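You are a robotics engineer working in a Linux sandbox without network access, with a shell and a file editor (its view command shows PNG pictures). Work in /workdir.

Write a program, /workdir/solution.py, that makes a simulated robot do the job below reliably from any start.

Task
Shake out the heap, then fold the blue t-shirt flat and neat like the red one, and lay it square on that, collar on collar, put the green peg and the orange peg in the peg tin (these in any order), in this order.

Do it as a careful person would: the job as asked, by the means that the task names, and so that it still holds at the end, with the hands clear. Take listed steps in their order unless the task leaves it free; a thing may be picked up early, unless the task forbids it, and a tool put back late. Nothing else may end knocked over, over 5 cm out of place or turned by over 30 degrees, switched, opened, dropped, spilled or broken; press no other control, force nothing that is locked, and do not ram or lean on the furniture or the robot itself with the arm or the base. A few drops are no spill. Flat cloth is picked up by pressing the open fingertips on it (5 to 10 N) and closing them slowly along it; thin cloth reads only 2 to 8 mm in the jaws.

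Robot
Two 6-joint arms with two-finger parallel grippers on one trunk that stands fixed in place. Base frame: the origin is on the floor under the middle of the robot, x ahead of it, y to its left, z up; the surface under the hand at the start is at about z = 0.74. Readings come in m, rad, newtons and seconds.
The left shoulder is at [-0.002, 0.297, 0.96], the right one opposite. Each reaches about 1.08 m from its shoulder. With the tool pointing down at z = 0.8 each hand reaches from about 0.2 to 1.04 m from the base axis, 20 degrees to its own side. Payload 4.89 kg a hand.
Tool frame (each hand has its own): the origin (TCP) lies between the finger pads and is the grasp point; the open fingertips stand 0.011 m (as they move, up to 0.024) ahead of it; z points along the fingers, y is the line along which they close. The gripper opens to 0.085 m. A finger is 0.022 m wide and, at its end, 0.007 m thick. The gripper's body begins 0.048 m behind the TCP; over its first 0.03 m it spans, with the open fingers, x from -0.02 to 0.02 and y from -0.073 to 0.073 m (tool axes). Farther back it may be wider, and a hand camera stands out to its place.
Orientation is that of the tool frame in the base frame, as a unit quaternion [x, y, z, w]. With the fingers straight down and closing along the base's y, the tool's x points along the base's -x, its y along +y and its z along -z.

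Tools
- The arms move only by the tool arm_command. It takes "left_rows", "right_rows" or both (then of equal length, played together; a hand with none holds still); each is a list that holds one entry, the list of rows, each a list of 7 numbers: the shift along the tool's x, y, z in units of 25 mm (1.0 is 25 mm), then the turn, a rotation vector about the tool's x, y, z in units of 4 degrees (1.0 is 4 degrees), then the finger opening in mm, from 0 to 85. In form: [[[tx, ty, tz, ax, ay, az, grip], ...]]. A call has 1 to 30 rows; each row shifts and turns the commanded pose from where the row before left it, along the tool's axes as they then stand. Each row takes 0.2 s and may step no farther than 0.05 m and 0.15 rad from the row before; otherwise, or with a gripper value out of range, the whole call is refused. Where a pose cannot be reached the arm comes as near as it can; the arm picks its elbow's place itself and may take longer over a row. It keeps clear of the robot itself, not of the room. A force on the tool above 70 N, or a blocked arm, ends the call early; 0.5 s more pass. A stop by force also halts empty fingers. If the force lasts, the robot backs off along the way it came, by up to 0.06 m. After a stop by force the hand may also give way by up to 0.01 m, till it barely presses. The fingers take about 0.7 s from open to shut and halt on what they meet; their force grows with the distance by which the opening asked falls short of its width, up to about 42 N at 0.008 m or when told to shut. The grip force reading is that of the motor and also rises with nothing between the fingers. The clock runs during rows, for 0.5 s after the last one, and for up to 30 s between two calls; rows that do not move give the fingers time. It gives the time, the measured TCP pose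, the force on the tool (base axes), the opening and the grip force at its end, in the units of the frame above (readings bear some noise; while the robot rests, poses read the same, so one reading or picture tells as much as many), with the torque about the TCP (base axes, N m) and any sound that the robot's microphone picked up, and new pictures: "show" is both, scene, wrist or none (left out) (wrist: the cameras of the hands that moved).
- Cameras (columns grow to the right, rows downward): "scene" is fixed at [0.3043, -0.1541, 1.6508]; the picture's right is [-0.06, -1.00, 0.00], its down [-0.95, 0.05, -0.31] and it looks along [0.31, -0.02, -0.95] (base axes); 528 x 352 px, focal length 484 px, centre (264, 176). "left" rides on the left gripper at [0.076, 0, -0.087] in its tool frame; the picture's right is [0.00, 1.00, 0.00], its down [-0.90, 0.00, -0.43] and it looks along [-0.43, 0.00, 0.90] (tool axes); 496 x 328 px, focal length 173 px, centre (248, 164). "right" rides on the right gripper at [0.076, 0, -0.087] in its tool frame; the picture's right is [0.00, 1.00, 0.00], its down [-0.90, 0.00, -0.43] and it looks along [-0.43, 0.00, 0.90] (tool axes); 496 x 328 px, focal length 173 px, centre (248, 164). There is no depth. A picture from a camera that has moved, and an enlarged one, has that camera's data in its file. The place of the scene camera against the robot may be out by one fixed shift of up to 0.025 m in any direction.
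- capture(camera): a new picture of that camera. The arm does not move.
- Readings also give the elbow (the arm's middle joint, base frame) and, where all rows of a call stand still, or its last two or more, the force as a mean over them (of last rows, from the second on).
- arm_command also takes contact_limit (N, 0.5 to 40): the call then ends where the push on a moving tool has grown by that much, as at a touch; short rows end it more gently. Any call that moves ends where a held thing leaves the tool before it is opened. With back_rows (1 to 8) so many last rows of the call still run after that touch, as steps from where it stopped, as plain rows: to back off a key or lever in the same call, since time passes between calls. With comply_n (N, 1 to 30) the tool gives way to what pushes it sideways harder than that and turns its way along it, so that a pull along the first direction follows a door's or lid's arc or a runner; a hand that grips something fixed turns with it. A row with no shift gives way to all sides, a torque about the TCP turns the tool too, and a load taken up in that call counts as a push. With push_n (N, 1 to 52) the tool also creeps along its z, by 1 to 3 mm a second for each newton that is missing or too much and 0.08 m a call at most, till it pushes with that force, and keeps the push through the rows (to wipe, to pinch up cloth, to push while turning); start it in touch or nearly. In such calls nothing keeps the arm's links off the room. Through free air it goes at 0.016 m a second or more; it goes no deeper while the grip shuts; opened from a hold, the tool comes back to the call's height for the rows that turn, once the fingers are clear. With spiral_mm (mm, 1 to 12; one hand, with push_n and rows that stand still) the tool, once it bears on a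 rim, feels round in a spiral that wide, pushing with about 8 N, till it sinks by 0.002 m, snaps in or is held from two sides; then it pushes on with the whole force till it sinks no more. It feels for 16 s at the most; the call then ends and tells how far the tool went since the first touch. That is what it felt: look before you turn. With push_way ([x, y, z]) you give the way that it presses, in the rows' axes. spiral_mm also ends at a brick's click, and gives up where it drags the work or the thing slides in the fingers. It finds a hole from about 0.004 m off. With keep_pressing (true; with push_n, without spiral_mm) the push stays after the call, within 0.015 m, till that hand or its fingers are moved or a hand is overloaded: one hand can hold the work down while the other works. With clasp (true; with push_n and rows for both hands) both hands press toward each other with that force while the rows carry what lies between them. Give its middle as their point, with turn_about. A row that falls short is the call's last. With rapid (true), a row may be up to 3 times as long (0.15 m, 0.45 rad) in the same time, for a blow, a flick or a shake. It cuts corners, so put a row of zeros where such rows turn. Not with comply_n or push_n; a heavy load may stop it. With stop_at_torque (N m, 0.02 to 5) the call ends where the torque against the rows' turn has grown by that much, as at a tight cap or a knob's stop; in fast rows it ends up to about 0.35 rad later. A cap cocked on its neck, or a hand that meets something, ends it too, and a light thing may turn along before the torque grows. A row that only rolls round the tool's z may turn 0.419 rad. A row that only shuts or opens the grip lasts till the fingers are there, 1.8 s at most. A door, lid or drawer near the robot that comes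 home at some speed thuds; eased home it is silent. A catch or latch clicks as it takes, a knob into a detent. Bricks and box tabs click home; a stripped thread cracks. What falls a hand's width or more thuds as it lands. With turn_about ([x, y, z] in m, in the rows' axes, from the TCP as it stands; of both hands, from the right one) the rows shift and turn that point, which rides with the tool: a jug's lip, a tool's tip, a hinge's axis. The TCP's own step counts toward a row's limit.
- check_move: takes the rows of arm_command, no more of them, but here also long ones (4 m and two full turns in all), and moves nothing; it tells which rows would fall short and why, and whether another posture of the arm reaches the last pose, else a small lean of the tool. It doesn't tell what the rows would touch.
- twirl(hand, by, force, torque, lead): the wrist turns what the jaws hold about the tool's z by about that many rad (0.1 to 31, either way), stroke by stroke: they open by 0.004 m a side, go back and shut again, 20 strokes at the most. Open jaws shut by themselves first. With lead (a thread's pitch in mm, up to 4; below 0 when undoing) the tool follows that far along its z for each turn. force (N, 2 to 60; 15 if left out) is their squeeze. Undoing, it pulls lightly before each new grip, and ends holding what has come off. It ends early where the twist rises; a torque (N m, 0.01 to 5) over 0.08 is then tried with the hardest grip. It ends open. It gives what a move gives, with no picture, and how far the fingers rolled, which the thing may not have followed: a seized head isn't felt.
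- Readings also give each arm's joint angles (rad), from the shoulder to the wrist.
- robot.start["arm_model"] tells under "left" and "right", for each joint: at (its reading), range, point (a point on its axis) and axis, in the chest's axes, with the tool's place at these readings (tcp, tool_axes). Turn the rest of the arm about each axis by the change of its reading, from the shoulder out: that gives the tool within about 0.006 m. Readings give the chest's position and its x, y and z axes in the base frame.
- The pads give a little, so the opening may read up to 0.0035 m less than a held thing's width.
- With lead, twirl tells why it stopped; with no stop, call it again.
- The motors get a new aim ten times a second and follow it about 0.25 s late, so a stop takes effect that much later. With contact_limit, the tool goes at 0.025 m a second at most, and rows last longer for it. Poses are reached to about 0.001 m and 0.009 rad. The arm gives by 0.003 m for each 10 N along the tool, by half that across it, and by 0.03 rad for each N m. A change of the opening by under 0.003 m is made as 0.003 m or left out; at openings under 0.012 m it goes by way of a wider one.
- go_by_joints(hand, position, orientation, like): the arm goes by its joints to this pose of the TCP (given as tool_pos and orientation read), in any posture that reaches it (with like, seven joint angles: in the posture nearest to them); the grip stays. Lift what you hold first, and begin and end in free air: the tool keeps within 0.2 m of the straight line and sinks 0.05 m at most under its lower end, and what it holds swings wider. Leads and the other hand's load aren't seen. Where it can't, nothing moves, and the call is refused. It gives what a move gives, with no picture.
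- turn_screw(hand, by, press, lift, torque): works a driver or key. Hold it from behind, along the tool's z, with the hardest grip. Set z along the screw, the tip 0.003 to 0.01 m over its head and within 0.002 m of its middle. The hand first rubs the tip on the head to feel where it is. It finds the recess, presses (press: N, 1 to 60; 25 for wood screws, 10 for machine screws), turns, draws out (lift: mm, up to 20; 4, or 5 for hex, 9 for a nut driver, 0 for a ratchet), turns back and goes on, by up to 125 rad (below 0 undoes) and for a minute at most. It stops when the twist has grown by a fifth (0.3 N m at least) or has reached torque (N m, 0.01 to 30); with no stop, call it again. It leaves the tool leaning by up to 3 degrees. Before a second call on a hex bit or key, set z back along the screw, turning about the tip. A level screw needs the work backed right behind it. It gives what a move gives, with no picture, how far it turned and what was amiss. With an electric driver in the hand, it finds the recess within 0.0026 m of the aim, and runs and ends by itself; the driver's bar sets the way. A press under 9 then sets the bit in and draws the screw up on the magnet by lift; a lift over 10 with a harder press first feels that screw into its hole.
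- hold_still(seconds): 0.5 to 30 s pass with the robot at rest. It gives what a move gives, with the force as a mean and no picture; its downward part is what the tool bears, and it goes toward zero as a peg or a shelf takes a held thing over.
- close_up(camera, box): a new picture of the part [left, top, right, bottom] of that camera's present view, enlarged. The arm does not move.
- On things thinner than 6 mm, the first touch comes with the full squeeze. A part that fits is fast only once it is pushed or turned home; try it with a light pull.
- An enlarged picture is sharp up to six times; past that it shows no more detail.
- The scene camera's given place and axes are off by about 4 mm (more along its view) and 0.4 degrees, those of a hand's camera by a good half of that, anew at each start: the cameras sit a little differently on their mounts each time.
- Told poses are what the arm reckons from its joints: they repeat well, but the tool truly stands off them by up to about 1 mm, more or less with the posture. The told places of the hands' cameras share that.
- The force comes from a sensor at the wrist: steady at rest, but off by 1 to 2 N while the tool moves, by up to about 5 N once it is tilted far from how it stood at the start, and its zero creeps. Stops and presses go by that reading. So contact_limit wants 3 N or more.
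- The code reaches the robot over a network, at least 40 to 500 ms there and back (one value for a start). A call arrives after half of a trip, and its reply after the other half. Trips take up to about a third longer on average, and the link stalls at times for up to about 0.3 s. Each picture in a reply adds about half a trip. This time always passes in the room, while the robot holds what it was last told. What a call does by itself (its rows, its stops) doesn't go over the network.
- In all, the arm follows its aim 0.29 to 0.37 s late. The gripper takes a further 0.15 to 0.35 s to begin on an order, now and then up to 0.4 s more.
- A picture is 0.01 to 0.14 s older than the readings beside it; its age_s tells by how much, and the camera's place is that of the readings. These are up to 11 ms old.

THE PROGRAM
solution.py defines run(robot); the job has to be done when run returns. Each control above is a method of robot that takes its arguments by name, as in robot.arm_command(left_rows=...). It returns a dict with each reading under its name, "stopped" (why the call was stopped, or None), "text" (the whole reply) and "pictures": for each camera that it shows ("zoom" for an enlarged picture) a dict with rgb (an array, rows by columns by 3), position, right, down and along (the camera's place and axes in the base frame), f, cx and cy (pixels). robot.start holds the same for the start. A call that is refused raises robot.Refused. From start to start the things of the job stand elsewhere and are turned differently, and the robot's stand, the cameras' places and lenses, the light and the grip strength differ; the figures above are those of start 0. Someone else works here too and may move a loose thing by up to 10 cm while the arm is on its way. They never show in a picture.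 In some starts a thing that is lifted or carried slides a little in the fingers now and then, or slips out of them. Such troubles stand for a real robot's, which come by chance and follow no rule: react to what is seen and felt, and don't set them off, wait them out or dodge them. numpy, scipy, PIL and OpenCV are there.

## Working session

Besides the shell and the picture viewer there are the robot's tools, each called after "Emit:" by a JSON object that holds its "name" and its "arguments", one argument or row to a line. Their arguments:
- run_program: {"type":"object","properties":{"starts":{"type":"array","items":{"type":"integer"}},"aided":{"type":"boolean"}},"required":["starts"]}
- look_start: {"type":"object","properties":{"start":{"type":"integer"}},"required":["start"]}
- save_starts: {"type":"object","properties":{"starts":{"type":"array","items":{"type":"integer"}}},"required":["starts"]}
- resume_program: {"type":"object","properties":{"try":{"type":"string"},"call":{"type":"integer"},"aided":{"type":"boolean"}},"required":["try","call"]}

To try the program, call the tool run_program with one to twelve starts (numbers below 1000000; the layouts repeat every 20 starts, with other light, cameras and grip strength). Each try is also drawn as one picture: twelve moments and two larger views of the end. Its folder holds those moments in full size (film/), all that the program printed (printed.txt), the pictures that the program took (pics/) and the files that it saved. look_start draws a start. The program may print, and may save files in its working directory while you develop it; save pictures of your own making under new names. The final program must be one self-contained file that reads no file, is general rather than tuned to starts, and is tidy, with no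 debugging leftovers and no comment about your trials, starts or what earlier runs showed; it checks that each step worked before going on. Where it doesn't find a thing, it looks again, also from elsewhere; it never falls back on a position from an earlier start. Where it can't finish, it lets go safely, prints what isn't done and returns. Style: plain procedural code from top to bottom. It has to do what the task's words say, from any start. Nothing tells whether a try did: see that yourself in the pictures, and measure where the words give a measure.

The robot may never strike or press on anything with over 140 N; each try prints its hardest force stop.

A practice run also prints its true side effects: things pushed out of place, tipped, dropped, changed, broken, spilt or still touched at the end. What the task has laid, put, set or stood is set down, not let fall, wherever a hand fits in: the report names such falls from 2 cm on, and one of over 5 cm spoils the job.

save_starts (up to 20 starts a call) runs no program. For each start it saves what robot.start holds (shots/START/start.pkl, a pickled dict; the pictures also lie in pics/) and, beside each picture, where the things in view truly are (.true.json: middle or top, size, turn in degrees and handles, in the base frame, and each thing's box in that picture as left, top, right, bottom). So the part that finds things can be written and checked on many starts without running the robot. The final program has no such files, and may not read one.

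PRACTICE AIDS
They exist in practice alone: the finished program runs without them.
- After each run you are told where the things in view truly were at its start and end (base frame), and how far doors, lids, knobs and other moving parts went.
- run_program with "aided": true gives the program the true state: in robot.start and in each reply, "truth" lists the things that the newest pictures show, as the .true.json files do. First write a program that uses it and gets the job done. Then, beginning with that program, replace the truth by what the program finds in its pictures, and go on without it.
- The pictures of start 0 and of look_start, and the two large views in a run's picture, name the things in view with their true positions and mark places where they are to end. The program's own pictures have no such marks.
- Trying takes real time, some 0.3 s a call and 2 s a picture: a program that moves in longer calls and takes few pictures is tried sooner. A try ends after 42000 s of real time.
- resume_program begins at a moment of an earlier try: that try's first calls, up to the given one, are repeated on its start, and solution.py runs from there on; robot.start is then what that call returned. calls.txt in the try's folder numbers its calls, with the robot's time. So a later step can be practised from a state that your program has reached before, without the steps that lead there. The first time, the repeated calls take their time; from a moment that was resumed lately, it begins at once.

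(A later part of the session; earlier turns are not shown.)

```bash
cd /workdir; cat src/b_see.py
```

```text
# ---------------------------------------------------------------- seeing

def project(picture, points):
    offset = np.asarray(points, float) - picture["position"]
    depth = offset @ picture["along"]
    return np.stack([picture["cx"] + picture["f"] * (offset @ picture["right"]) / depth,
                     picture["cy"] + picture["f"] * (offset @ picture["down"]) / depth], -1)


def top_view(picture, centre, size, z, cell):
    """The picture as a map of the plane at height z, with log colour ratios for each cell."""
    axes = [c + cell * np.arange(int(s / 2 / cell), -int(s / 2 / cell) - 1, -1) for c, s in zip(centre, size)]
    xy = np.stack(np.meshgrid(*axes, indexing="ij"), -1)
    pixels = (project(picture, np.dstack([xy, np.full(xy.shape[:2], z)])) - 0.5).astype(np.float32)
    image = np.ascontiguousarray(picture["rgb"], np.float32)
    rgb = cv2.remap(image, pixels[..., 0], pixels[..., 1], cv2.INTER_LINEAR, borderMode=cv2.BORDER_REPLICATE)
    seen = ((pixels >= 0) & (pixels <= np.array(image.shape[1::-1]) - 1)).all(-1)
    seen[[0, -1]] = seen[:, [0, -1]] = False
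    red, green, blue = np.log(rgb + 4).transpose(2, 0, 1)
    return {"xy": xy, "cell": cell, "seen": seen, "rgb": rgb,
            "warm": red - blue, "red": red - green, "yellow": green - blue}


def photograph(centre, size, z, height, left_place):
    """An enlarged picture of a patch, taken by the right hand from above, the left hand out of the way."""
    orientation = down(0, 10, 180)
    point = at(centre, z + height) - orientation.apply([0.076, 0, -0.087 - FINGER])
    move({"right": [(point, orientation, 85)], "left": [(*left_place, 36)]}, show="wrist")
    corners = [at(centre + np.multiply(size, (a, b)) / 2, z) for a in (-1, 1) for b in (-1, 1)]
    pixels = project(state["reply"]["pictures"]["right"], corners)
    full = np.array(state["reply"]["pictures"]["right"]["rgb"].shape[1::-1])
    box = full * min(1, (np.ptp(pixels, axis=0) / full).max())
    low = np.clip((pixels.min(0) + pixels.max(0) - box) / 2, 0, full - box)
    reply = state["robot"].close_up(camera="right", box=[int(round(p)) for p in (*low, *(low + box))])
    return reply["pictures"]["zoom"]


def look(centre, size, z, height, cell=0.002):
    centre = np.array(centre, float)
    aside = (np.array([max(centre[0], 0.5), min(centre[1] + 0.5, 0.45), 1.02]), down(0))
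    return top_view(photograph(centre, size, z, height, aside), centre, size, z, cell)


def disc(view, radius):
    width = 2 * max(1, round(radius / view["cell"])) + 1
    return cv2.getStructuringElement(cv2.MORPH_ELLIPSE, (width, width))


def grown(view, mask, radius):
    return cv2.dilate(mask.astype(np.uint8), disc(view, radius)) > 0


def shrunk(view, mask, radius):
    return cv2.erode(mask.astype(np.uint8), disc(view, radius)) > 0


def opened(view, mask, radius):
    return grown(view, shrunk(view, mask & view["seen"], radius), radius)


def closed(view, mask, radius):
    return shrunk(view, grown(view, mask, radius), radius)


def filled(mask):
    contours, _ = cv2.findContours(mask.astype(np.uint8), cv2.RETR_EXTERNAL, cv2.CHAIN_APPROX_NONE)
    return cv2.drawContours(np.zeros(mask.shape, np.uint8), contours, -1, 1, -1) > 0


def blobs(mask):
    """The largest connected patches of a mask, the largest first."""
    count, labels, stats, _ = cv2.connectedComponentsWithStats(mask.astype(np.uint8), connectivity=4)
    return [labels == i for i in sorted(range(1, count), key=lambda i: -stats[i, cv2.CC_STAT_AREA])[:12]]


def in_full_view(view, patch):
    return view["seen"][grown(view, patch, 0.003)].all()


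def within(view, low, high):
    return ((view["xy"] >= low) & (view["xy"] <= high)).all(-1)


def box_around(points):
    """Middle, length, width and heading of the smallest rectangle around the points."""
    corners = cv2.boxPoints(cv2.minAreaRect((points * 1000).astype(np.float32))).astype(float) / 1000
    short, long = sorted([corners[1] - corners[0], corners[2] - corners[1]], key=np.linalg.norm)
    return {"middle": corners.mean(0), "length": np.linalg.norm(long), "width": np.linalg.norm(short),
            "heading": wrap(heading_of(long), -90, 180)}


def edges(local, stations):
    """The left and the right edge of points in a frame, at stations along it."""
    bands = [local[abs(local[:, 0] - station) < 0.005, 1] for station in stations]
    if min(len(band) for band in bands) == 0:
        raise Failure("the cloth is not where it should lie")
    return np.array([band.max() for band in bands]), np.array([band.min() for band in bands])


def centred(frame, points, stations):
    """The frame, shifted sideways and turned to run midway between the two edges."""
    middles = np.mean(edges(to_frame(frame, points), stations), axis=0)
    first, second = np.triu_indices(len(stations), 1)
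    slope = np.median((middles[second] - middles[first]) / (stations[second] - stations[first]))
    return from_frame(frame, 0, np.median(middles - slope * stations)), frame[1] + np.degrees(np.arctan(slope))


def find_mat(view):
    """The mat is the plain rectangle around a blue heap."""
    for heap in blobs(opened(view, view["warm"] < -0.25, 0.004))[:3]:
        ring = grown(view, filled(heap), 0.07) & ~grown(view, filled(heap), 0.03)
        warm, red = np.median(view["warm"][ring]), np.median(view["red"][ring])
        patches = blobs(opened(view, (abs(view["warm"] - warm) < 0.22) & (abs(view["red"] - red) < 0.1), 0.008))
        if warm - np.median(view["warm"][heap]) < 0.85 or not patches:
            continue
        mask = filled(max(patches, key=lambda patch: (patch & ring).sum()))
        x = np.where(mask, view["xy"][..., 0], np.nan)[:, mask.sum(0) > 0.6 * mask.sum(0).max()]
        y = np.where(mask, view["xy"][..., 1], np.nan)[mask.sum(1) > 0.6 * mask.sum(1).max()]
        low = np.array([np.median(np.nanmin(x, 0)), np.median(np.nanmin(y, 1))])
        high = np.array([np.median(np.nanmax(x, 0)), np.percentile(np.nanmax(y, 1), 70)])
        if (high - low > 0.45).all() and (high - low < 0.62).all():
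            return {"low": low, "high": high, "middle": (low + high) / 2, "warm": warm, "red": red}
    return None


def find_cloth(view, mat):
    """The points that the blue t-shirt covers on and around the mat, and those of its white print."""
    blue = opened(view, (view["warm"] < mat["warm"] - 0.85) & within(view, mat["low"] - 0.05, mat["high"] + 0.05), 0.002)
    pale = (view["warm"] < mat["warm"] - 0.35) & within(view, mat["low"] + 0.008, mat["high"] - 0.008)
    patches = blobs(opened(view, blue | (pale & grown(view, blue, 0.016)), 0.002))
    if not blue.any() or not patches:
        raise Failure("the blue t-shirt is not to be seen")
    mask = filled(max(patches, key=lambda patch: (patch & blue).sum()))
    white = opened(view, shrunk(view, mask, 0.006) & pale & ~blue, 0.002)
    return view["xy"][mask], view["xy"][white]


def far_ends(points):
    """Two places to lift the cloth by, the left one first.

    For a heap they are the ends of its longest diameter. That of a spread shirt is a diagonal,
    by which it would hang askew, so one end gives way to the corner farthest from it.
    """
    hull = cv2.convexHull(points.astype(np.float32))[:, 0]
    distances = np.linalg.norm(hull[:, None] - hull[None], axis=2)
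    ends = hull[list(np.unravel_index(distances.argmax(), distances.shape))]
    if distances.max() > 0.42:
        apex = hull[abs((hull - ends[0]) @ unit(heading_of(ends[1] - ends[0]) + 90)).argmax()]
        ends = [apex, max(ends, key=lambda end: abs(end[1] - apex[1]))]
    return sorted([points[np.linalg.norm(points - end, axis=1) < 0.038].mean(0) for end in ends], key=lambda p: -p[1])


def find_hem(points, white, heading):
    """The frame on the middle of a straight hem that faces about this heading."""
    for _ in range(2):
        local = to_frame((np.zeros(2), heading), points)
        near = local[:, 0] > local[:, 0].max() - 0.07
        corners = [points[near][np.argmax(local[near] @ [1.2, side])] for side in (1, -1)]
        heading = heading_of(corners[0] - corners[1]) - 90
    if not 0.22 < np.linalg.norm(corners[0] - corners[1]) < 0.34:
        return None
    frame = ((corners[0] + corners[1]) / 2, heading)
    across = np.arange(-0.1, 0.101, 0.02)
    rim, _ = edges(to_frame(frame, points)[:, ::-1], across)
    slope, offset = np.polyfit(across, rim, 1)
    frame = (from_frame(frame, offset, 0), wrap(heading - np.degrees(slope), -135))
    local = to_frame(frame, points)
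    if abs(rim - offset - slope * across).max() > 0.009 or local[:, 0].max() > 0.025 or local[:, 0].min() > -0.12:
        return None
    left, right = edges(local, np.arange(-0.025, -0.101, -0.015))
    middle = (left[0] + right[0]) / 2
    if left[0] - right[0] > 0.345 or min(left[1:].min() - middle, middle - right[1:].max()) < SHIRT_HALF_WIDTH - 0.025:
        return None
    if (to_frame(frame, white)[:, 0] > -0.09).sum() > 100:
        return None
    return from_frame(frame, 0, middle), frame[1]


def front_is_up(frame, white):
    """A collar that has flopped over the back shows some of the print too, but less of it."""
    local = to_frame(frame, white)
    along = local[abs(local[:, 1]) < 0.05, 0]
    return len(along) > 200 and np.ptp(np.percentile(along, [3, 97])) > 0.061


def find_back(points, white, hem):
    """The frame from collar to hem, if the shirt lies on its front with its hem away from the robot."""
    if abs(hem[1]) > 12 or len(white) > 100 or to_frame(hem, points)[:, 0].min() > 0.07 - SHIRT_LENGTH:
        return None
    frame = centred(hem, points, np.arange(-0.2, -0.025, 0.015))
    local = to_frame(frame, points)
    top = local[:, 0].min()
    neck = from_frame(frame, top, np.clip(local[local[:, 0] < top + 0.035, 1].mean() / 2, -0.012, 0.012))
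    return neck, heading_of(frame[0] - neck)


def lies_flat(frame, points):
    local = to_frame(frame, points)
    if local[:, 0].max() < SHIRT_LENGTH - 0.025 or abs(local[local[:, 0] < 0.035, 1].mean()) > 0.015:
        return False
    left, right = edges(local, np.arange(0.08, 0.4, 0.02))
    return min(left.min(), -right.max()) > SHIRT_HALF_WIDTH - 0.02


def sleeve_tip(frame, points, side):
    """The outermost point of a sleeve, as (along, outward)."""
    local = to_frame(frame, points) * [1, side]
    local = local[local[:, 0] < 0.21]
    return local[np.argmax(local @ [-0.15, 1])]


def hem_corner(frame, points, side):
    """A corner of the hem, as (along, outward)."""
    local = to_frame(frame, points) * [1, side]
    local = local[local[:, 0] > 0.28]
    return local[np.argmax(local @ [0.6, 1])]


def inside_edge(frame, points, across, inset):
    """The point that lies inset inside the cloth's edge at the frame's low end."""
    _, low = edges(to_frame(frame, points)[:, ::-1], [across])
    return from_frame(frame, low[0] + inset, across)


def measure_bundle(frame, points):
    """The frame on the middle of the bundle's fold, pointing to its collar, its size and what sticks out."""
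    stations = to_frame(frame, points)[:, 0].min() + np.arange(0.03, 0.17, 0.01)
    frame = centred(frame, points, stations)
    local = to_frame(frame, points)
    left, right = edges(local, stations)
    across = np.arange(-0.06, 0.061, 0.01)
    slope, fold = np.polyfit(across, edges(local[:, ::-1], across)[1], 1)
    width = np.median(left - right)
    return {"frame": (from_frame(frame, fold, 0), frame[1] - np.degrees(slope) / 2), "width": width,
            "length": local[:, 0].max() - fold, "excess": abs(local[:, 1]).max() - width / 2, "askew": np.degrees(slope)}


def red_cloth(view):
    return view["seen"] & (view["red"] > 0.62) & (view["yellow"] < 0.25 * view["warm"])


def find_pile(view):
    """The frame on the middle of the red t-shirt, pointing to its collar, and its size."""
    red = closed(view, red_cloth(view), 0.013)
    red &= grown(view, opened(view, red, 0.02), 0.008)
    for patch in blobs(opened(view, red, 0.003))[:2]:
        points = view["xy"][patch]
        box = box_around(points)
        if 0.18 < box["length"] < 0.26 and 0.15 < box["width"] < 0.21 and in_full_view(view, patch):
            stations = np.arange(-0.06, 0.061, 0.01)
            frame = centred((box["middle"], box["heading"]), points, stations)
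            local = to_frame(frame, points)
            left, right = edges(local, stations)
            collar, fold = local[:, 0].max(), np.median(edges(local[:, ::-1], stations)[1])
            return {"frame": (from_frame(frame, (collar + fold) / 2, 0), frame[1]), "length": collar - fold,
                    "width": np.median(left - right), "right": points[:, 1].min()}
    return None


def find_stacked(view, mat, pile):
    """The frame on the collar of the blue t-shirt on the pile, and whether it covers the red one squarely."""
    patches = blobs(opened(view, closed(view, view["warm"] < mat["warm"] - 0.85, 0.012), 0.004))
    if not patches:
        return None
    points = view["xy"][patches[0]]
    local = to_frame(pile["frame"], points)
    stations = local[:, 0].max() - np.arange(0.04, 0.18, 0.01)
    frame = centred(pile["frame"], points, stations)
    collar = (from_frame(frame, to_frame(frame, points)[:, 0].max(), 0), frame[1])
    offsets = [local[:, 0].max() - pile["length"] / 2, *np.mean(edges(local, stations), axis=0)]
    showing = opened(view, red_cloth(view), 0.003).sum() * view["cell"]**2
    return collar, max(np.abs(offsets)) < 0.022 and showing < 0.004


def peg_colour(view, colour, mat):
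    if colour == "green":
        mask = (view["red"] < mat["red"] - 0.42) & (view["yellow"] > 0.1)
    else:
        hue = view["yellow"] / np.maximum(view["warm"], 0.1)
        mask = (view["red"] > mat["red"] + 0.13) & (hue > 0.27) & (hue < 0.53)
    return opened(view, mask, 0.001)


def find_peg(view, colour, mat, tin):
    """The box around a peg, and whether it lies in the tin."""
    mask = peg_colour(view, colour, mat)
    inside = (abs(to_frame((tin["middle"], tin["heading"]), view["xy"])) < [tin["length"] / 2, tin["width"] / 2]).all(-1)
    for patch in blobs(closed(view, mask & ~inside, 0.003)):
        points = view["xy"][patch]
        box = box_around(points)
        if 0.058 < box["length"] < 0.088 and 0.009 < box["width"] < 0.028 and in_full_view(view, patch):
            axis = np.linalg.svd(points - points.mean(0), full_matrices=False)[2][0]
            return {**box, "heading": wrap(heading_of(axis), -80, 180), "in_tin": False}
    if (mask & inside).sum() * view["cell"]**2 > 0.0002:
        return {"in_tin": True}
    return None


def find_tin(view, mat):
    """The box around the tin's rim. Shadows blur its yellow, so the best of several outlines is taken."""
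    misfit, best = 0.025, None
    for margin in np.arange(0.15, 0.7, 0.05):
        mask = (view["yellow"] > mat["warm"] - mat["red"] + margin) & (view["red"] < 0.55 * view["yellow"])
        for patch in blobs(opened(view, filled(closed(view, mask & view["seen"], 0.002)), 0.006))[:4]:
            box = box_around(view["xy"][patch])
            empty = 1 - patch.sum() * view["cell"]**2 / max(box["length"] * box["width"], 1e-6)
            error = abs(box["length"] - TIN_SIZE[0]) + abs(box["width"] - TIN_SIZE[1]) + 0.1 * abs(empty)
            if error < misfit and in_full_view(view, patch):
                misfit, best = error, box
    return best
```

```bash
cd /workdir; cat src/c_cloth.py
```

```text
# ---------------------------------------------------------------- handling cloth

def holds_cloth(hands):
    return all(1.2 < opening_of(hand) < 30 for hand in hands)


def check_hold(hands):
    if not holds_cloth(hands):
        raise Failure("the cloth slipped out of the fingers")


def release(ways, gap=30):
    """Open the fingers, then lift each hand off by its shift."""
    paths = {}
    for hand, way in ways.items():
        points = [place_of(hand) + np.multiply(way, share) for share in (0.2, 0.55, 1)]
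        paths[hand] = staying(hand, [gap] * 5) + [(p, reachable(hand, p, orientation_of(hand)), gap) for p in points]
    play(paths)


def let_go(place):
    """After a mishap: set down around place whatever the hands still hold, and lift them clear."""
    shut = [hand for hand in SIDE if state["gap"][hand] < 15]
    try:
        if shut and max(place_of(hand)[2] for hand in shut) > TABLE + 0.03:
            shift = place - np.mean([place_of(hand)[:2] for hand in shut], axis=0)
            move({hand: [(at(place_of(hand)[:2] + shift, z),) for z in (max(place_of(hand)[2], 0.86), TABLE + 0.06)]
                  for hand in shut})
            move({hand: [(at(place_of(hand), TABLE + 0.012),)] for hand in shut}, contact_limit=6)
    except Failure as failure:
        print(f"While setting down, {failure}.")
    try:
        release({hand: 0.08 * UP * (place_of(hand)[2] < 0.95) for hand in SIDE}, 36)
    except Failure as failure:
        print(f"While letting go, {failure}.")


def pinch(grips, gap=36, thickness=0.003, clearance=0.07):
    """Press the open fingertips on the cloth at each (point, orientation) and shut them slowly."""
    goals = {}
    for hand, (point, orientation) in grips.items():
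        orientation = reachable(hand, at(point, TABLE), orientation, level=True)
        slant = 0.011 * abs(orientation.apply([1, 0, 0])[2]) + gap / 2000 * abs(orientation.apply([0, 1, 0])[2])
        touch = at(point, TABLE + thickness + 0.003 + slant) + orientation.apply(finger_setback(gap) * UP)
        goals[hand] = [(touch + clearance * UP, orientation, gap), (touch + 0.008 * UP,), (touch,)]
    move(goals)
    gaps = [gap] * 3 + list(np.linspace(gap, 0, 7)[1:]) + [0]
    play({hand: [(place_of(hand), orientation_of(hand), g) for g in gaps] for hand in grips}, push_n=7)
    if holds_cloth(grips):
        return True
    release({hand: 0.07 * UP for hand in grips}, gap)
    return False


def pinch_edge(frame, points, places, inset, orientations, thickness=0.003):
    """Pinch the edge at the frame's low end, each hand at its place across it; farther in if that fails."""
    for extra in (0, 0.007, 0.014):
        grips = {hand: (inside_edge(frame, points, places[hand], inset + extra), orientations[hand]) for hand in SIDE}
        if pinch(grips, thickness=thickness):
            return
    raise Failure("the edge of the cloth could not be gripped")


def shake():
    """Flick the hanging shirt down and up."""
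    shifts = [0.1 * UP * share for share in (-1, -1, 0, 0, -1, -1, 0, 0)]
    play({hand: [(place_of(hand) + shift, orientation_of(hand), 0) for shift in shifts] for hand in SIDE}, rapid=True)
    check_hold(SIDE)


def turn_over(targets, rise, tilt, end_height):
    """Carry the pinched cloth over in an arch to each hand's target, leaning the hand along the way."""
    count = max(7, int(max(np.linalg.norm(target - place_of(hand)[:2]) for hand, target in targets.items()) / 0.027))
    goals = {}
    for hand, target in targets.items():
        start = place_of(hand)
        way = at(target, TABLE + end_height) - start
        goals[hand] = [(start + way * (1 - np.cos(np.pi * share)) / 2 + rise * np.sin(np.pi * share) * UP,
                        lean(tilt[hand] * share, heading_of(-way)) * orientation_of(hand), 0)
                       for share in np.arange(1, count + 1) / count]
    move(goals, step=0.048)


def hand_span():
    return np.linalg.norm(place_of("left") - place_of("right"))


def look_at_cloth(mat):
    return find_cloth(look(mat["middle"], (0.54, 0.62), TABLE + 0.005, 0.51), mat)


# ---------------------------------------------------------------- spreading the shirt

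def front_shows(mat, middle):
    """Whether the scene camera sees the printed side on top of the shirt that the hands have laid."""
    picture = state["robot"].capture(camera="scene")["pictures"]["scene"]
    _, white = find_cloth(top_view(picture, mat["middle"], (0.54, 0.62), TABLE + 0.005, 0.002), mat)
    return front_is_up((middle, 0), white)


def shake_out(mat, ends):
    """Lift the shirt by two ends, stretch and shake it, and lay it on its front. Gives the heading of its hem."""
    x, y = mat["middle"] + [0, 0.02]
    line = heading_of(ends[0] - ends[1])
    grips = {"left": (ends[0], down(line - 180, 12, line - 180)), "right": (ends[1], down(line - 180, 12, line))}
    if not pinch(grips, 40, 0.005, 0.12):
        raise Failure("the t-shirt could not be gripped")
    span, splay = hand_span(), (25, 25)
    wider = max(span, min(span + 0.04, 0.25))
    move_pair([pair((x, y), 0.98, wider, (line + 90) / 2, (line + 90) / 2 - 180, splay),
               pair((x + 0.05, y), 1.11, max(span, 0.25), 90, -90, splay)])
    taut = move_pair([pair((x + 0.05, y), 1.11, max(span, 0.385), 90, -90, splay)], contact_limit=5)
    span = hand_span() - 0.015 * taut
    shake()
    for way, heading in ((-1, 0), (1, 180)):
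        move_pair([pair((x - way * 0.2, y), 1.0, span, 90, -90, splay),
                   pair((x + way * 0.02, y), 0.78, span, 90, -90, (15, 25)),
                   pair((x + way * 0.12, y), 0.763, span, 90, -90, (15, 25))])
        if way == 1 or not front_shows(mat, np.array([x, y])):
            break
        move_pair([pair((x - 0.1, y), 0.95, span, 90, -90, splay), pair((x - 0.16, y), 1.1, span, 90, -90, splay)])
    release({"left": (0, 0.02, 0.08), "right": (0, -0.02, 0.08)})
    return heading


def hang_by_hem(mat, hem, points, front_up, neck):
    """Lift the shirt by its hem and lay it on its front, the hem away from the robot.

    Where that takes half a turn, the hem is laid to the left first. Gives the heading of the hem.
    """
    middle, heading = hem
    turn = wrap(180 * front_up - heading)
    half_way = abs(turn) > 110
    if half_way:
        turn = -wrap(heading + 90, 0, 180)
    line = (0 if half_way else 90) - turn
    yaw = line if line < 135 else line - 180
    inward = (middle, heading + 180)
    across = np.sign(unit(line) @ unit(heading - 90)) * OPT["hem"]
    grips = pair(middle, TABLE, 0, line, yaw)
    pinch_edge(inward, points, {hand: SIDE[hand] * across for hand in SIDE}, 0.017, {hand: grips[hand][1] for hand in SIDE})
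    span = hand_span()

    def hands(point, z, share=1.0):
        return pair(point, z, span, line + share * turn, yaw + share * turn)

    if half_way:
        x, y = min(mat["middle"][0], 0.52), neck[1]
        move_pair([hands((middle + (x, y)) / 2, 0.93, 0.2), hands((x, y), 1.2 if front_up else 1.08, 0.75),
                   hands((x, y), 0.95), hands((x, y + 0.09), 0.8), hands((x, y + 0.15), TABLE + 0.012)])
        release({hand: (0, 0.01, 0.08) for hand in SIDE})
        return 90
    move_pair([hands((middle + (mat["middle"][0], neck[1])) / 2, 0.93, 0.45), hands(neck + [0.07, 0], 1.22)])
    shake()
    move_pair([hands(neck - [0.03, 0], 1.147), hands(neck + [0.31, 0], 0.807), hands(neck + [0.402, 0], TABLE + 0.012)])
    release({hand: (0.01, 0, 0.08) for hand in SIDE})
    return 0


def hang_by_top(frame, points, places, inset, neck):
    """Lift the shirt by its top edge, shake it and lay it out from the hem towards the robot, the collar at neck."""
    yaw = wrap(frame[1] + 90, 0, 180)
    splay = (15, 5) if abs(places["left"] - places["right"]) > 0.2 else (22, 8)
    orientations = {hand: waypoint[1] for hand, waypoint in pair(neck, TABLE, 0, yaw, yaw, splay).items()}
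    pinch_edge(frame, points, places, inset, orientations)
    held = to_frame(frame, [place_of(hand)[:2] for hand in SIDE])
    drop, offset = held[:, 0].mean(), held[:, 1].mean() * np.sign(places["left"])
    span, hang = hand_span() + 0.004, SHIRT_LENGTH - drop

    def hands(along, z):
        return pair(neck + [along, offset], TABLE + z, span, 90, 90, splay)

    move_pair([hands(0.17, 0.24), hands(0.38, hang + 0.11)])
    shake()
    move_pair([hands(SHIRT_LENGTH - 0.005, hang + 0.025), hands(drop + 0.06, 0.08), hands(drop - 0.008, 0.012)])
    release({hand: 0.08 * UP for hand in SIDE})


def rake_out(frame, side):
    """Sweep a sleeve that lies on the back outwards."""
    move({"right": [(at(from_frame(frame, 0.125, side * outward), TABLE + z), down(frame[1] + 90), 45)
                    for outward, z in ((0.07, 0.08), (0.07, 0.013), (0.2, 0.011), (0.21, 0.08))]}, step=0.025)


def spread(mat, neck):
    """Work the shirt until it lies flat on its front, sleeves out, the collar at neck. Gives its frame and points."""
    heading, hangs, raked = 0, 0, set()
    for _ in range(12):
        points, white = look_at_cloth(mat)
        try:
            hem = next(filter(None, (find_hem(points, white, guess) for guess in (heading, 0, 180, 90))), None)
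            frame = hem and find_back(points, white, hem)
            if hem is None:
                heading, hangs = shake_out(mat, far_ends(points)), 0
                continue
            if frame is None:
                heading, hangs = hang_by_hem(mat, hem, points, front_is_up(hem, white), neck - [0.01, 0]), 0
                continue
            tips = {side: sleeve_tip(frame, points, side)[1] for side in (1, -1)}
            if hangs >= (1 if min(tips.values()) > 0.212 else OPT["hangs"]) and lies_flat(frame, points):
                return frame, points
            tucked = [side for side in tips if tips[side] < 0.172 and side not in raked]
            if tucked:
                raked.add(tucked[0])
                rake_out(frame, tucked[0])
                continue
            places = {hand: side * min(OPT["shoulder"] + 0.012 * hangs, tips[side] - 0.022) for hand, side in SIDE.items()}
            hang_by_top(frame, points, places, 0.018, neck)
            heading, hangs = 0, hangs + 1
        except Failure as failure:
            print(f"While spreading the t-shirt, {failure}.")
            let_go(mat["middle"])
    raise Failure("the t-shirt would not lie flat")


def unfold(mat, heading, neck):
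    """Open a fold that came out badly: hang the shirt by its collar, at the end that the heading points to."""
    points, _ = look_at_cloth(mat)
    box = box_around(points)
    frame = (box["middle"], wrap(box["heading"] - heading, -45, 90) + heading + 180)
    frame = (from_frame(frame, to_frame(frame, points)[:, 0].min(), 0), frame[1])
    across = 0.055 * np.sign(unit(frame[1])[0])
    hang_by_top(frame, points, {hand: side * across for hand, side in SIDE.items()}, 0.012, neck)


# ---------------------------------------------------------------- folding

def fold_in(frame, side, grip, target, end_height, brush=0.0):
    """Take the cloth at grip and lay it at target, both as (along, outward) on one side of the frame."""
    if not pinch({"right": (from_frame(frame, grip[0], side * grip[1]), down(frame[1]))}):
        return
    rise = 0.35 * np.linalg.norm(np.subtract(grip, target))
    turn_over({"right": from_frame(frame, target[0], side * target[1])}, rise, {"right": 28}, end_height)
    inward = at(-side * unit(frame[1] + 90), 0)
    if brush:
        start = place_of("right")
        path = staying("right", [30] * 5)
        path += [(start + inward * a + z * UP, orientation_of("right"), 30)
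                 for a, z in ((0.004, 0.008), (brush / 2, 0.008), (brush, 0.01), (brush + 0.01, 0.04), (brush + 0.01, 0.07))]
        play({"right": path})
    else:
        release({"right": 0.03 * inward + 0.07 * UP})


def fold_sleeve(frame, points, side, half):
    local = to_frame(frame, points) * [1, side]
    along = np.median(local[np.linalg.norm(local - sleeve_tip(frame, points, side), axis=1) < 0.035, 0])
    outward = local[abs(local[:, 0] - along) < 0.008, 1].max() - 0.017
    fold_in(frame, side, (along, outward), (min(along, 0.125) - 0.005, 2 * (half + OPT["sl"]) - outward),
            0.014 if side == 1 else 0.02, OPT["brush"])


def fold_hem_corner(frame, points, side, half, length):
    grip = hem_corner(frame, points, side) - [0.022, 0.015]
    fold_in(frame, side, grip, (length - 0.024, 2 * (half - 0.003) - (SHIRT_HALF_WIDTH - 0.017)), 0.014)


def fold_sides(mat, frame, points, width):
    """Fold both sides in, sleeve and hem corner in turn, to leave a strip of this width. Gives its frame and points."""
    length = np.percentile(to_frame(frame, points)[:, 0], 99.5)
    body, stations = np.arange(0.23, 0.39, 0.02), np.arange(0.05, 0.39, 0.01)
    right_edge = np.median(edges(to_frame(frame, points), body)[1])
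    half = width / 2
    for side in (1, -1):
        for _ in range(6):
            left, right = edges(to_frame(frame, points), stations)
            excess = (left if side == 1 else -right) - half
            if excess.max() < 0.017:
                break
            if excess[stations < 0.19].max() > 0.03 or stations[excess.argmax()] < 0.22:
                fold_sleeve(frame, points, side, half)
            else:
                fold_hem_corner(frame, points, side, half, length)
            points, _ = look_at_cloth(mat)
        else:
            raise Failure("a side would not stay folded")
        if side == 1:
            drift = np.clip(np.median(edges(to_frame(frame, points), body)[1]) - right_edge, -0.015, 0.015)
            half = np.clip(width - (np.median(left) - drift), half - 0.006, half + 0.006)
            frame = (from_frame(frame, 0, drift), frame[1])
    return centred(frame, points, stations), points


def fold_in_half(frame, points):
    """Take the strip by its shoulders and lay them over the hem. Gives the frame where the bundle should lie."""
    length = np.percentile(to_frame(frame, points)[:, 0], 99.5)
    left, right = edges(to_frame(frame, points), [0.045])
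    places = {"left": max(left[0] - 0.02, 0.06), "right": min(right[0] + 0.02, -0.06)}
    orientations = {hand: grip_across(hand, frame[1], 0, {"left": 20, "right": 4}) for hand in SIDE}
    pinch_edge(frame, points, places, 0.016, orientations, 0.007)
    drop = np.mean(to_frame(frame, [place_of(hand)[:2] for hand in SIDE])[:, 0])
    back = max(0.015, from_frame(frame, length, 0)[0] - 0.73)
    move({hand: [(place_of(hand) + at(-back * unit(frame[1]), 0.04),)] for hand in SIDE}, step=0.02)
    targets = {hand: from_frame(frame, length - back - drop + OPT["over"], places[hand]) for hand in SIDE}
    turn_over(targets, OPT["rise"], {"left": 0, "right": 15}, 0.02)
    check_hold(SIDE)
    release({hand: at(0.015 * unit(frame[1]), 0.07) for hand in SIDE})
    return from_frame(frame, length - back - 0.1, 0), frame[1]


# ---------------------------------------------------------------- carrying the folded shirt

def grip_across(hand, heading, tilt, splay):
    """Fingers that close along the heading, lean towards it by tilt and towards the other hand by splay."""
    return lean(tilt, heading) * down(heading + 90, splay[hand], heading - 90 * SIDE[hand])


def room_at(fold):
    """The splay of the hands and the greatest tilt at a fold that keep the left wrist off its base."""
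    point = at(from_frame(fold, -0.01, 0.056), PILE_TOP)
    for tilt, left in ((22, 22), (22, 10), (15, 5), (10, 0), (5, -5), (0, -5), (0, -10)):
        splay = {"left": left, "right": 30 - left}
        if out_of_reach("left", point, grip_across("left", fold[1], tilt, splay))[1] <= 0:
            break
    return splay, tilt


def scoop(fold, floor):
    """Slide one finger of each hand under the bundle's fold and shut the other on top of it."""
    splay, tilt = room_at(fold)
    gaps = np.linspace(60, 0, 9)
    approach, closing = {}, {}
    for hand, side in SIDE.items():
        orientation = reachable(hand, at(fold[0], floor), grip_across(hand, fold[1], tilt, splay))
        jaw = orientation.apply([0, 1, 0])
        jaw *= np.sign(jaw[:2] @ unit(fold[1]))
        z = floor + 0.0015 + 0.007 * jaw[2] + 0.011 * abs(orientation.apply([1, 0, 0])[2])
        points = [at(from_frame(fold, 0.018 - 0.03 * gap / 60, side * 0.056), z) + jaw * max(gap, 12) / 2000
                  + orientation.apply(finger_setback(max(gap, 12)) * UP) for gap in gaps]
        approach[hand] = [(points[0] + 0.08 * UP, orientation, 60), (points[0] + 0.01 * UP,), (points[0],)]
        closing[hand] = [(point, orientation, gap) for point, gap in zip(points[1:], gaps[1:])]
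        closing[hand] += [(points[-1] + 0.001 * i * UP, orientation, 0) for i in range(1, 5)]
    move(approach)
    play(closing)
    if not holds_cloth(SIDE):
        raise Failure("the folded t-shirt could not be gripped")


def carry(source, source_floor, target, target_floor, length):
    """Lift the bundle by its fold, touch its collar down at the new place and lay it back from there."""
    scoop(source, source_floor)
    held = to_frame(source, [place_of(hand)[:2] for hand in SIDE])[:, 1]
    hang = length - 0.015

    def hands(fold, along, z, share):
        splay, tilt = room_at(fold)
        return {hand: (at(from_frame(fold, along, across), z), grip_across(hand, fold[1], share * tilt, splay))
                for hand, across in zip(SIDE, held)}

    move_pair([hands(source, 0.1, source_floor + 0.135, 0.5), hands(source, 0.15, PILE_TOP + hang + 0.035, 0)])
    check_hold(SIDE)
    move_pair([hands(target, hang + 0.012, PILE_TOP + hang + 0.03, 0), hands(target, hang + 0.004, target_floor + hang - 0.02, 0),
               hands(target, 0.07, target_floor + 0.045, 1), hands(target, 0.029, target_floor + 0.014, 1)], step=0.035)
    check_hold(SIDE)
    back = at(-unit(target[1]), 0)
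    paths = {}
    for hand in SIDE:
        shifts = [((0.02 * back + 0.014 * UP) * share, 50 * share) for share in np.linspace(0.2, 1, 5)]
        shifts += [(0.021 * back + z * UP, 50) for z in (0.015, 0.022, 0.045, 0.08)]
        paths[hand] = [(place_of(hand) + shift, reachable(hand, place_of(hand) + shift, orientation_of(hand)), gap)
                       for shift, gap in shifts]
    play(paths)
    move({hand: [(place_of(hand) + [0.05, 0.03 * SIDE[hand], 0.08],)] for hand in SIDE})
```

```bash
cd /workdir; cat src/d_job.py; cat src/z_dev.py; cat src/y_round.py
```

```text
# ---------------------------------------------------------------- the job

def search(find, name, centre, size, z, height, cell):
    """Look for a thing around a place, and again from higher up and from either side."""
    for shift, widen in ((0, 1), (0, 1.3), (0.1, 1.3), (-0.1, 1.3)):
        found = find(look(np.add(centre, (0, shift)), np.multiply(size, widen), z, min(height * widen, 0.6), cell))
        if found is not None:
            return found
    raise Failure(f"{name} is not to be seen")


def locate_pile(centre):
    return search(find_pile, "the red t-shirt", centre, (0.36, 0.4), PILE_TOP - 0.007, 0.36, 0.0015)


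def locate_bundle(mat, frame):
    points, _ = find_cloth(look(frame[0], (0.38, 0.36), TABLE + 0.018, 0.44, 0.0015), mat)
    return measure_bundle(frame, points)


def is_neat(bundle, pile):
    return (abs(bundle["length"] - pile["length"] - 0.008) < 0.02 and abs(bundle["width"] - pile["width"] - 0.005) < 0.017
            and bundle["excess"] < 0.013 and abs(bundle["askew"]) < 7)


def fold_shirt(mat, pile):
    """Shake the shirt out and fold it to the size of the red one. Gives the frame where the bundle lies."""
    neck = np.array([max(0.3, mat["low"][0] - 0.01), min(mat["middle"][1] + 0.045, pile["right"] - 0.265)])
    for tries_left in (2, 1, 0):
        frame, points = spread(mat, neck)
        collar = 180
        try:
            frame, points = fold_sides(mat, frame, points, pile["width"] + OPT["width"])
            frame = fold_in_half(frame, points)
            collar = 0
            if is_neat(locate_bundle(mat, frame), pile) or not tries_left:
                return frame
            raise Failure("the bundle came out untidy")
        except Failure as failure:
            print(f"While folding the t-shirt, {failure}.")
            let_go(neck + [0.1, 0])
        try:
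            unfold(mat, collar, neck)
        except Failure as failure:
            print(f"While unfolding the t-shirt, {failure}.")
            let_go(mat["middle"])
    raise Failure("the t-shirt could not be folded")


def stack_shirt(mat, frame, pile):
    """Lay the bundle on the red t-shirt, collar on collar; if it lies off, take it back and lay it again."""
    for tries_left in (2, 1, 0):
        pile = locate_pile(pile["frame"][0])
        bundle = locate_bundle(mat, frame)
        length = bundle["length"]
        try:
            carry(bundle["frame"], TABLE, (from_frame(pile["frame"], -length / 2, 0), pile["frame"][1]), PILE_TOP, length)
        except Failure as failure:
            print(f"While carrying the t-shirt, {failure}.")
            let_go(bundle["frame"][0])
            if is_neat(locate_bundle(mat, frame), pile):
                continue
            raise Failure("the t-shirt came unfolded")
        collar, square = search(lambda view: find_stacked(view, mat, pile), "the folded t-shirt",
                                pile["frame"][0], (0.36, 0.4), PILE_TOP + 0.012, 0.42, 0.0015)
        if square:
            return
        if tries_left:
            carry((from_frame(collar, -length, 0), collar[1]), PILE_TOP, bundle["frame"], TABLE, length)
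    raise Failure("the t-shirt does not lie square on the red one")


def do_shirt(mat):
    pile = locate_pile(mat["middle"] + [-0.11, 0.4])
    stack_shirt(mat, fold_shirt(mat, pile), pile)


def lift_peg_into(tin, peg, side, shift):
    """Grip the peg, shift from its middle, and set it down along the tin on one side of its middle line."""
    grip = at(peg["middle"] + shift * unit(peg["heading"]), TABLE + 0.008)
    move({"right": [(grip + 0.09 * UP, down(peg["heading"]), 34), (grip + 0.04 * UP,)]})
    if move({"right": [(grip,)]}, contact_limit=5) and place_of("right")[2] > TABLE + 0.011:
        raise Failure("the fingers met something above the table")
    play({"right": staying("right", [13] * 6)})
    if not 14 < opening_of("right") < 19:
        raise Failure("the fingers missed the peg")
    heading = wrap(tin["heading"], -80, 180)
    spot = from_frame((tin["middle"], heading), shift, side * 0.0085)
    move({"right": [(at(grip, TIN_RIM + 0.05),), (at(spot, TIN_RIM + 0.05), down(heading, 8, heading + 90 * side)),
                    (at(spot, TIN_RIM + 0.02),)]})
    move({"right": [(at(spot, TABLE + 0.015),)]}, contact_limit=4)
    if place_of("right")[2] > TIN_RIM - 0.002:
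        raise Failure("the peg met the rim")
    play({"right": staying("right", [22] * 5)})
    move({"right": [(at(spot, TIN_RIM + 0.05),)]}, step=0.025)


def put_peg(mat, colour, side):
    around, size = mat["middle"] + [0.08, 0.39], (0.26, 0.36)
    for shift in (0, 0, 0.007, -0.007, 0, None):
        tin = search(lambda view: find_tin(view, mat), "the peg tin", around, size, TIN_RIM, 0.28, 0.001)
        peg = search(lambda view: find_peg(view, colour, mat, tin), f"the {colour} peg", around, size, TABLE + 0.012, 0.3, 0.001)
        if peg["in_tin"]:
            return
        if shift is None:
            raise Failure(f"the {colour} peg would not go into the tin")
        try:
            lift_peg_into(tin, peg, side, shift)
        except Failure as failure:
            print(f"While moving the {colour} peg, {failure}.")
            let_go(peg["middle"])


def run(robot):
    state.update(robot=robot, reply=robot.start, gap={hand: 85 for hand in SIDE})
    try:
        mat = search(find_mat, "the heap on its mat", (0.52, -0.37), (0.8, 0.92), TABLE, 0.57, 0.003)
    except Failure as failure:
        print(f"Nothing is done: {failure}.")
        return
    for task, step, arguments in (("folding and stacking the blue t-shirt", do_shirt, ()),
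                                  ("putting the green peg in the tin", put_peg, ("green", -1)),
                                  ("putting the orange peg in the tin", put_peg, ("orange", 1))):
        try:
            step(mat, *arguments)
            print(f"Done: {task}.")
        except Failure as failure:
            print(f"Not done: {task}, since {failure}.")
            let_go(mat["middle"])


# ================================================================ development harness
import os, pickle, builtins, traceback, sys
np.set_printoptions(precision=3, suppress=True, linewidth=200)
D = dict(n=0, k=0, truth=[], tag='mat', stack=[])
def ismock(): return type(state['robot'].inner).__name__ == 'Mock'
def log(*a):
    if ismock():
        if os.environ.get('LOUD'): builtins.print(*a)
    else:
        with open('log.txt', 'a') as f: builtins.print(*a, file=f)
def truth(name='blue t-shirt'): return next((o for o in D['truth'] if o['name'] == name and 'centre' in o), None)
def merge(r):
    T = r.get('truth')
    if not T or not r.get('pictures'): return
    if isinstance(T, dict): T = T['things']
    T = [o for o in T if 'centre' in o]
    D['truth'] = T + [o for o in D['truth'] if o['name'] not in [t['name'] for t in T]]
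def keep(pic, tag):
    if ismock(): return
    D['k'] += 1
    pickle.dump({**{k: np.array(v) for k, v in pic.items()}, 'truth': D['truth'], 'call': D['n']}, open(f"k{D['k']:02d}_{tag}.pkl", 'wb'))
class Spy:
    def __init__(s, inner): s.inner = inner; s.start = inner.start; s.Refused = inner.Refused; merge(inner.start)
    def __getattr__(s, name):
        def call(**kw):
            r = getattr(s.inner, name)(**kw); D['n'] += 1; merge(r)
            if name == 'arm_command':
                t = f"{D['n']} {'/'.join(D['stack'][-2:])} t={r['time_s']:.1f} "
                for h in SIDE:
                    if h + '_rows' in kw:
                        p = np.array(r[h + '_tool_pos']) + Rotation.from_quat(r[h + '_orientation']).apply(FINGER * UP)
                        t += f"{h[0]}:{p} F{np.round(r[h + '_ft_force']).astype(int)} o={r[h + '_opening'] * 1000:.1f} "
                log(t, r['stopped'] or '')
            if name == 'close_up' and not D.get('quiet'):
                keep(r['pictures']['zoom'], D['tag']); o = truth()
                if o and not ismock(): log('    seen', D['tag'], 'top', o['top_z'], 'open', o['lies_open'])
                if D['tag'] in OBLIQUE and D.get('looking'): oblique('left', D['looking'], 0.4 if D['tag'] != 'half' else 0.26, 'o' + D['tag'])
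                D['tag'] = 'look'
            if name == 'capture' and kw['camera'] == 'scene': keep(r['pictures']['scene'], 'scene')
            return r
        return call
def oblique(h, c, size, tag):
    if ismock(): return
    pic = state['reply']['pictures'][h]
    uv = project(pic, [(c[0] + a * size / 2, c[1] + b * size / 2, z) for a in (-1, 1) for b in (-1, 1) for z in (0.74, 0.83)])
    lo, hi = uv.min(0), uv.max(0); w = min(496, max(hi[0] - lo[0], (hi[1] - lo[1]) * 496 / 328)); s = np.array([w, w * 328 / 496])
    lo = np.clip((lo + hi - s) / 2, 0, np.array([496, 328]) - s); D['quiet'] = 1
    keep(state['robot'].close_up(camera=h, box=[int(round(v)) for v in (*lo, *(lo + s))])['pictures']['zoom'], tag); D['quiet'] = 0
OBLIQUE = ()
def short(r):
    import re
    return re.sub(r'(\d\.\d{3})\d+', r'\1', re.sub(r'np\.float\d+|array|np\.', '', str(r)))
def traced(name, tag=None, show=False):
    f = globals()[name]
    def g(*a, **k):
        D['stack'].append(name)
        try: r = f(*a, **k)
        finally: D['stack'].pop()
        if tag: D['tag'] = tag
        if show: log('    ', name, '->', short(r))
        if ismock() and hasattr(state['robot'].inner, 'after'): r = state['robot'].inner.after(name, a, k, r)
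        return r
    globals()[name] = g
for _n, _t in dict(shake_out='lay1', hang_by_hem='hem', hang_by_top='top', rake_out='rake', fold_sleeve='sleeve', fold_hem_corner='corner', fold_in_half='half',
                   carry='end', lift_peg_into='peg', let_go='letgo', unfold='unfolded', locate_pile=None, locate_bundle=None, look=None, pinch=None, release=None,
                   shake=None, turn_over=None, scoop=None).items():
    traced(_n, _t)
for _n in ('find_mat', 'find_pile', 'find_hem', 'find_back', 'lies_flat', 'measure_bundle', 'sleeve_tip', 'find_stacked', 'find_tin', 'find_peg', 'front_is_up', 'is_neat'):
    traced(_n, show=True)
_play = play
def play(paths, **k):
    try: r = _play(paths, **k)
    except Failure:
        log('    TEXT', state['reply']['text'][:700].replace('\n', ' | ')); raise
    for h, P in paths.items():
        e = np.linalg.norm(place_of(h) - P[-1][0])
        if e > 0.006 and 'push_n' not in k and 'contact_limit' not in k: log('    SHORT', h, round(e, 3))
    return r
def print(*a):
    log('PRINT', *a); builtins.print(*a)
def slot(name=''):
    for i in range(99):
        try: os.close(os.open(f'/workdir/slots/{name}{i}', os.O_CREAT | os.O_EXCL)); return i
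        except FileExistsError: pass
_run = run
def run(robot):
    state['robot'] = robot = Spy(robot)
    setup()
    try: _run(robot)
    except StopIteration: builtins.print('test over')
    except Exception:
        if ismock(): raise
        log(traceback.format_exc()); builtins.print('crashed')


OPT = dict(relay=1, hem=0.125, shoulder=0.16, hangs=2, brush=0.035, sl=0.005, width=0.004, over=0.02, rise=0.115, test='')
VAR = {-1: [dict(), dict(brush=0), dict(shoulder=0.17), dict(test='strip', brush=0, hangs=1), dict(test='bundle', hangs=1), dict(test='restack', hangs=1), dict(test='chaos')],
       1: [dict(), dict(brush=0, shoulder=0.17), dict(relay=0), dict(rise=0.135, shoulder=0.17), dict(relay=0, brush=0, hangs=1)]}
def setup():
    global front_shows, carry, fold_sides, is_neat, find_stacked, hang_by_top
    o = truth(); sg = int(np.sign(o['own_corners'][2][1] - o['centre'][1]))
    k = int(os.environ['VARIANT']) if ismock() else slot('p' if sg > 0 else 'm')
    OPT.update(VAR[sg][k % len(VAR[sg])]); log(sg, OPT)
    F = dict(globals()); test = OPT['test']
    def first(key):
        D[key] = D.get(key, 0) + 1
        return D[key] == 1
    def front_shows(mat, middle):
        return (sg > 0 if ismock() else F['front_shows'](mat, middle)) and OPT['relay']
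    def side_view(c, size, tag):
        if ismock(): return
        move({'left': [(np.array([c[0] + 0.05, 0.45, 1.05]), down(0), 36)], 'right': [(np.array([c[0], c[1] - 0.28, 0.95]), down(-90, 40, 90), 85)]})
        move({'right': [(np.array([c[0], c[1] - 0.28, 0.83]), down(-90, 65, 90))]}, show='wrist'); oblique('right', c, size, tag); log('    ', truth())
        move({'right': [(np.array([c[0], c[1] - 0.28, 0.97]), down(-60, 20, 90))]})
    def carry(*a):
        F['carry'](*a)
        if a[3] > 0.76: side_view(from_frame(a[2], 0.11, 0), 0.26, 'oend')
        D['tag'] = 'end'
    def fold_sides(*a):
        if test in ('strip', 'bundle', 'chaos') and (not first('sides') or test == 'chaos'): raise StopIteration
        r = F['fold_sides'](*a)
        if test == 'strip': raise Failure('TEST')
        return r
    def is_neat(*a): return F['is_neat'](*a) and test != 'bundle'
    def find_stacked(*a):
        r = F['find_stacked'](*a)
        return (r[0], False) if test == 'restack' and first('restack') else r
    def hang_by_top(frame, points, *a):
        if test == 'chaos' and first('chaos'):
            m = from_frame(frame, 0.2, 0)
            shake_out({**D['mat']}, [from_frame(frame, 0.405, 0.13), from_frame(frame, 0.12, -0.17)]); return
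        F['hang_by_top'](frame, points, *a)
_fm = find_mat
def find_mat(v):
    D['mat'] = _fm(v); return D['mat']
```

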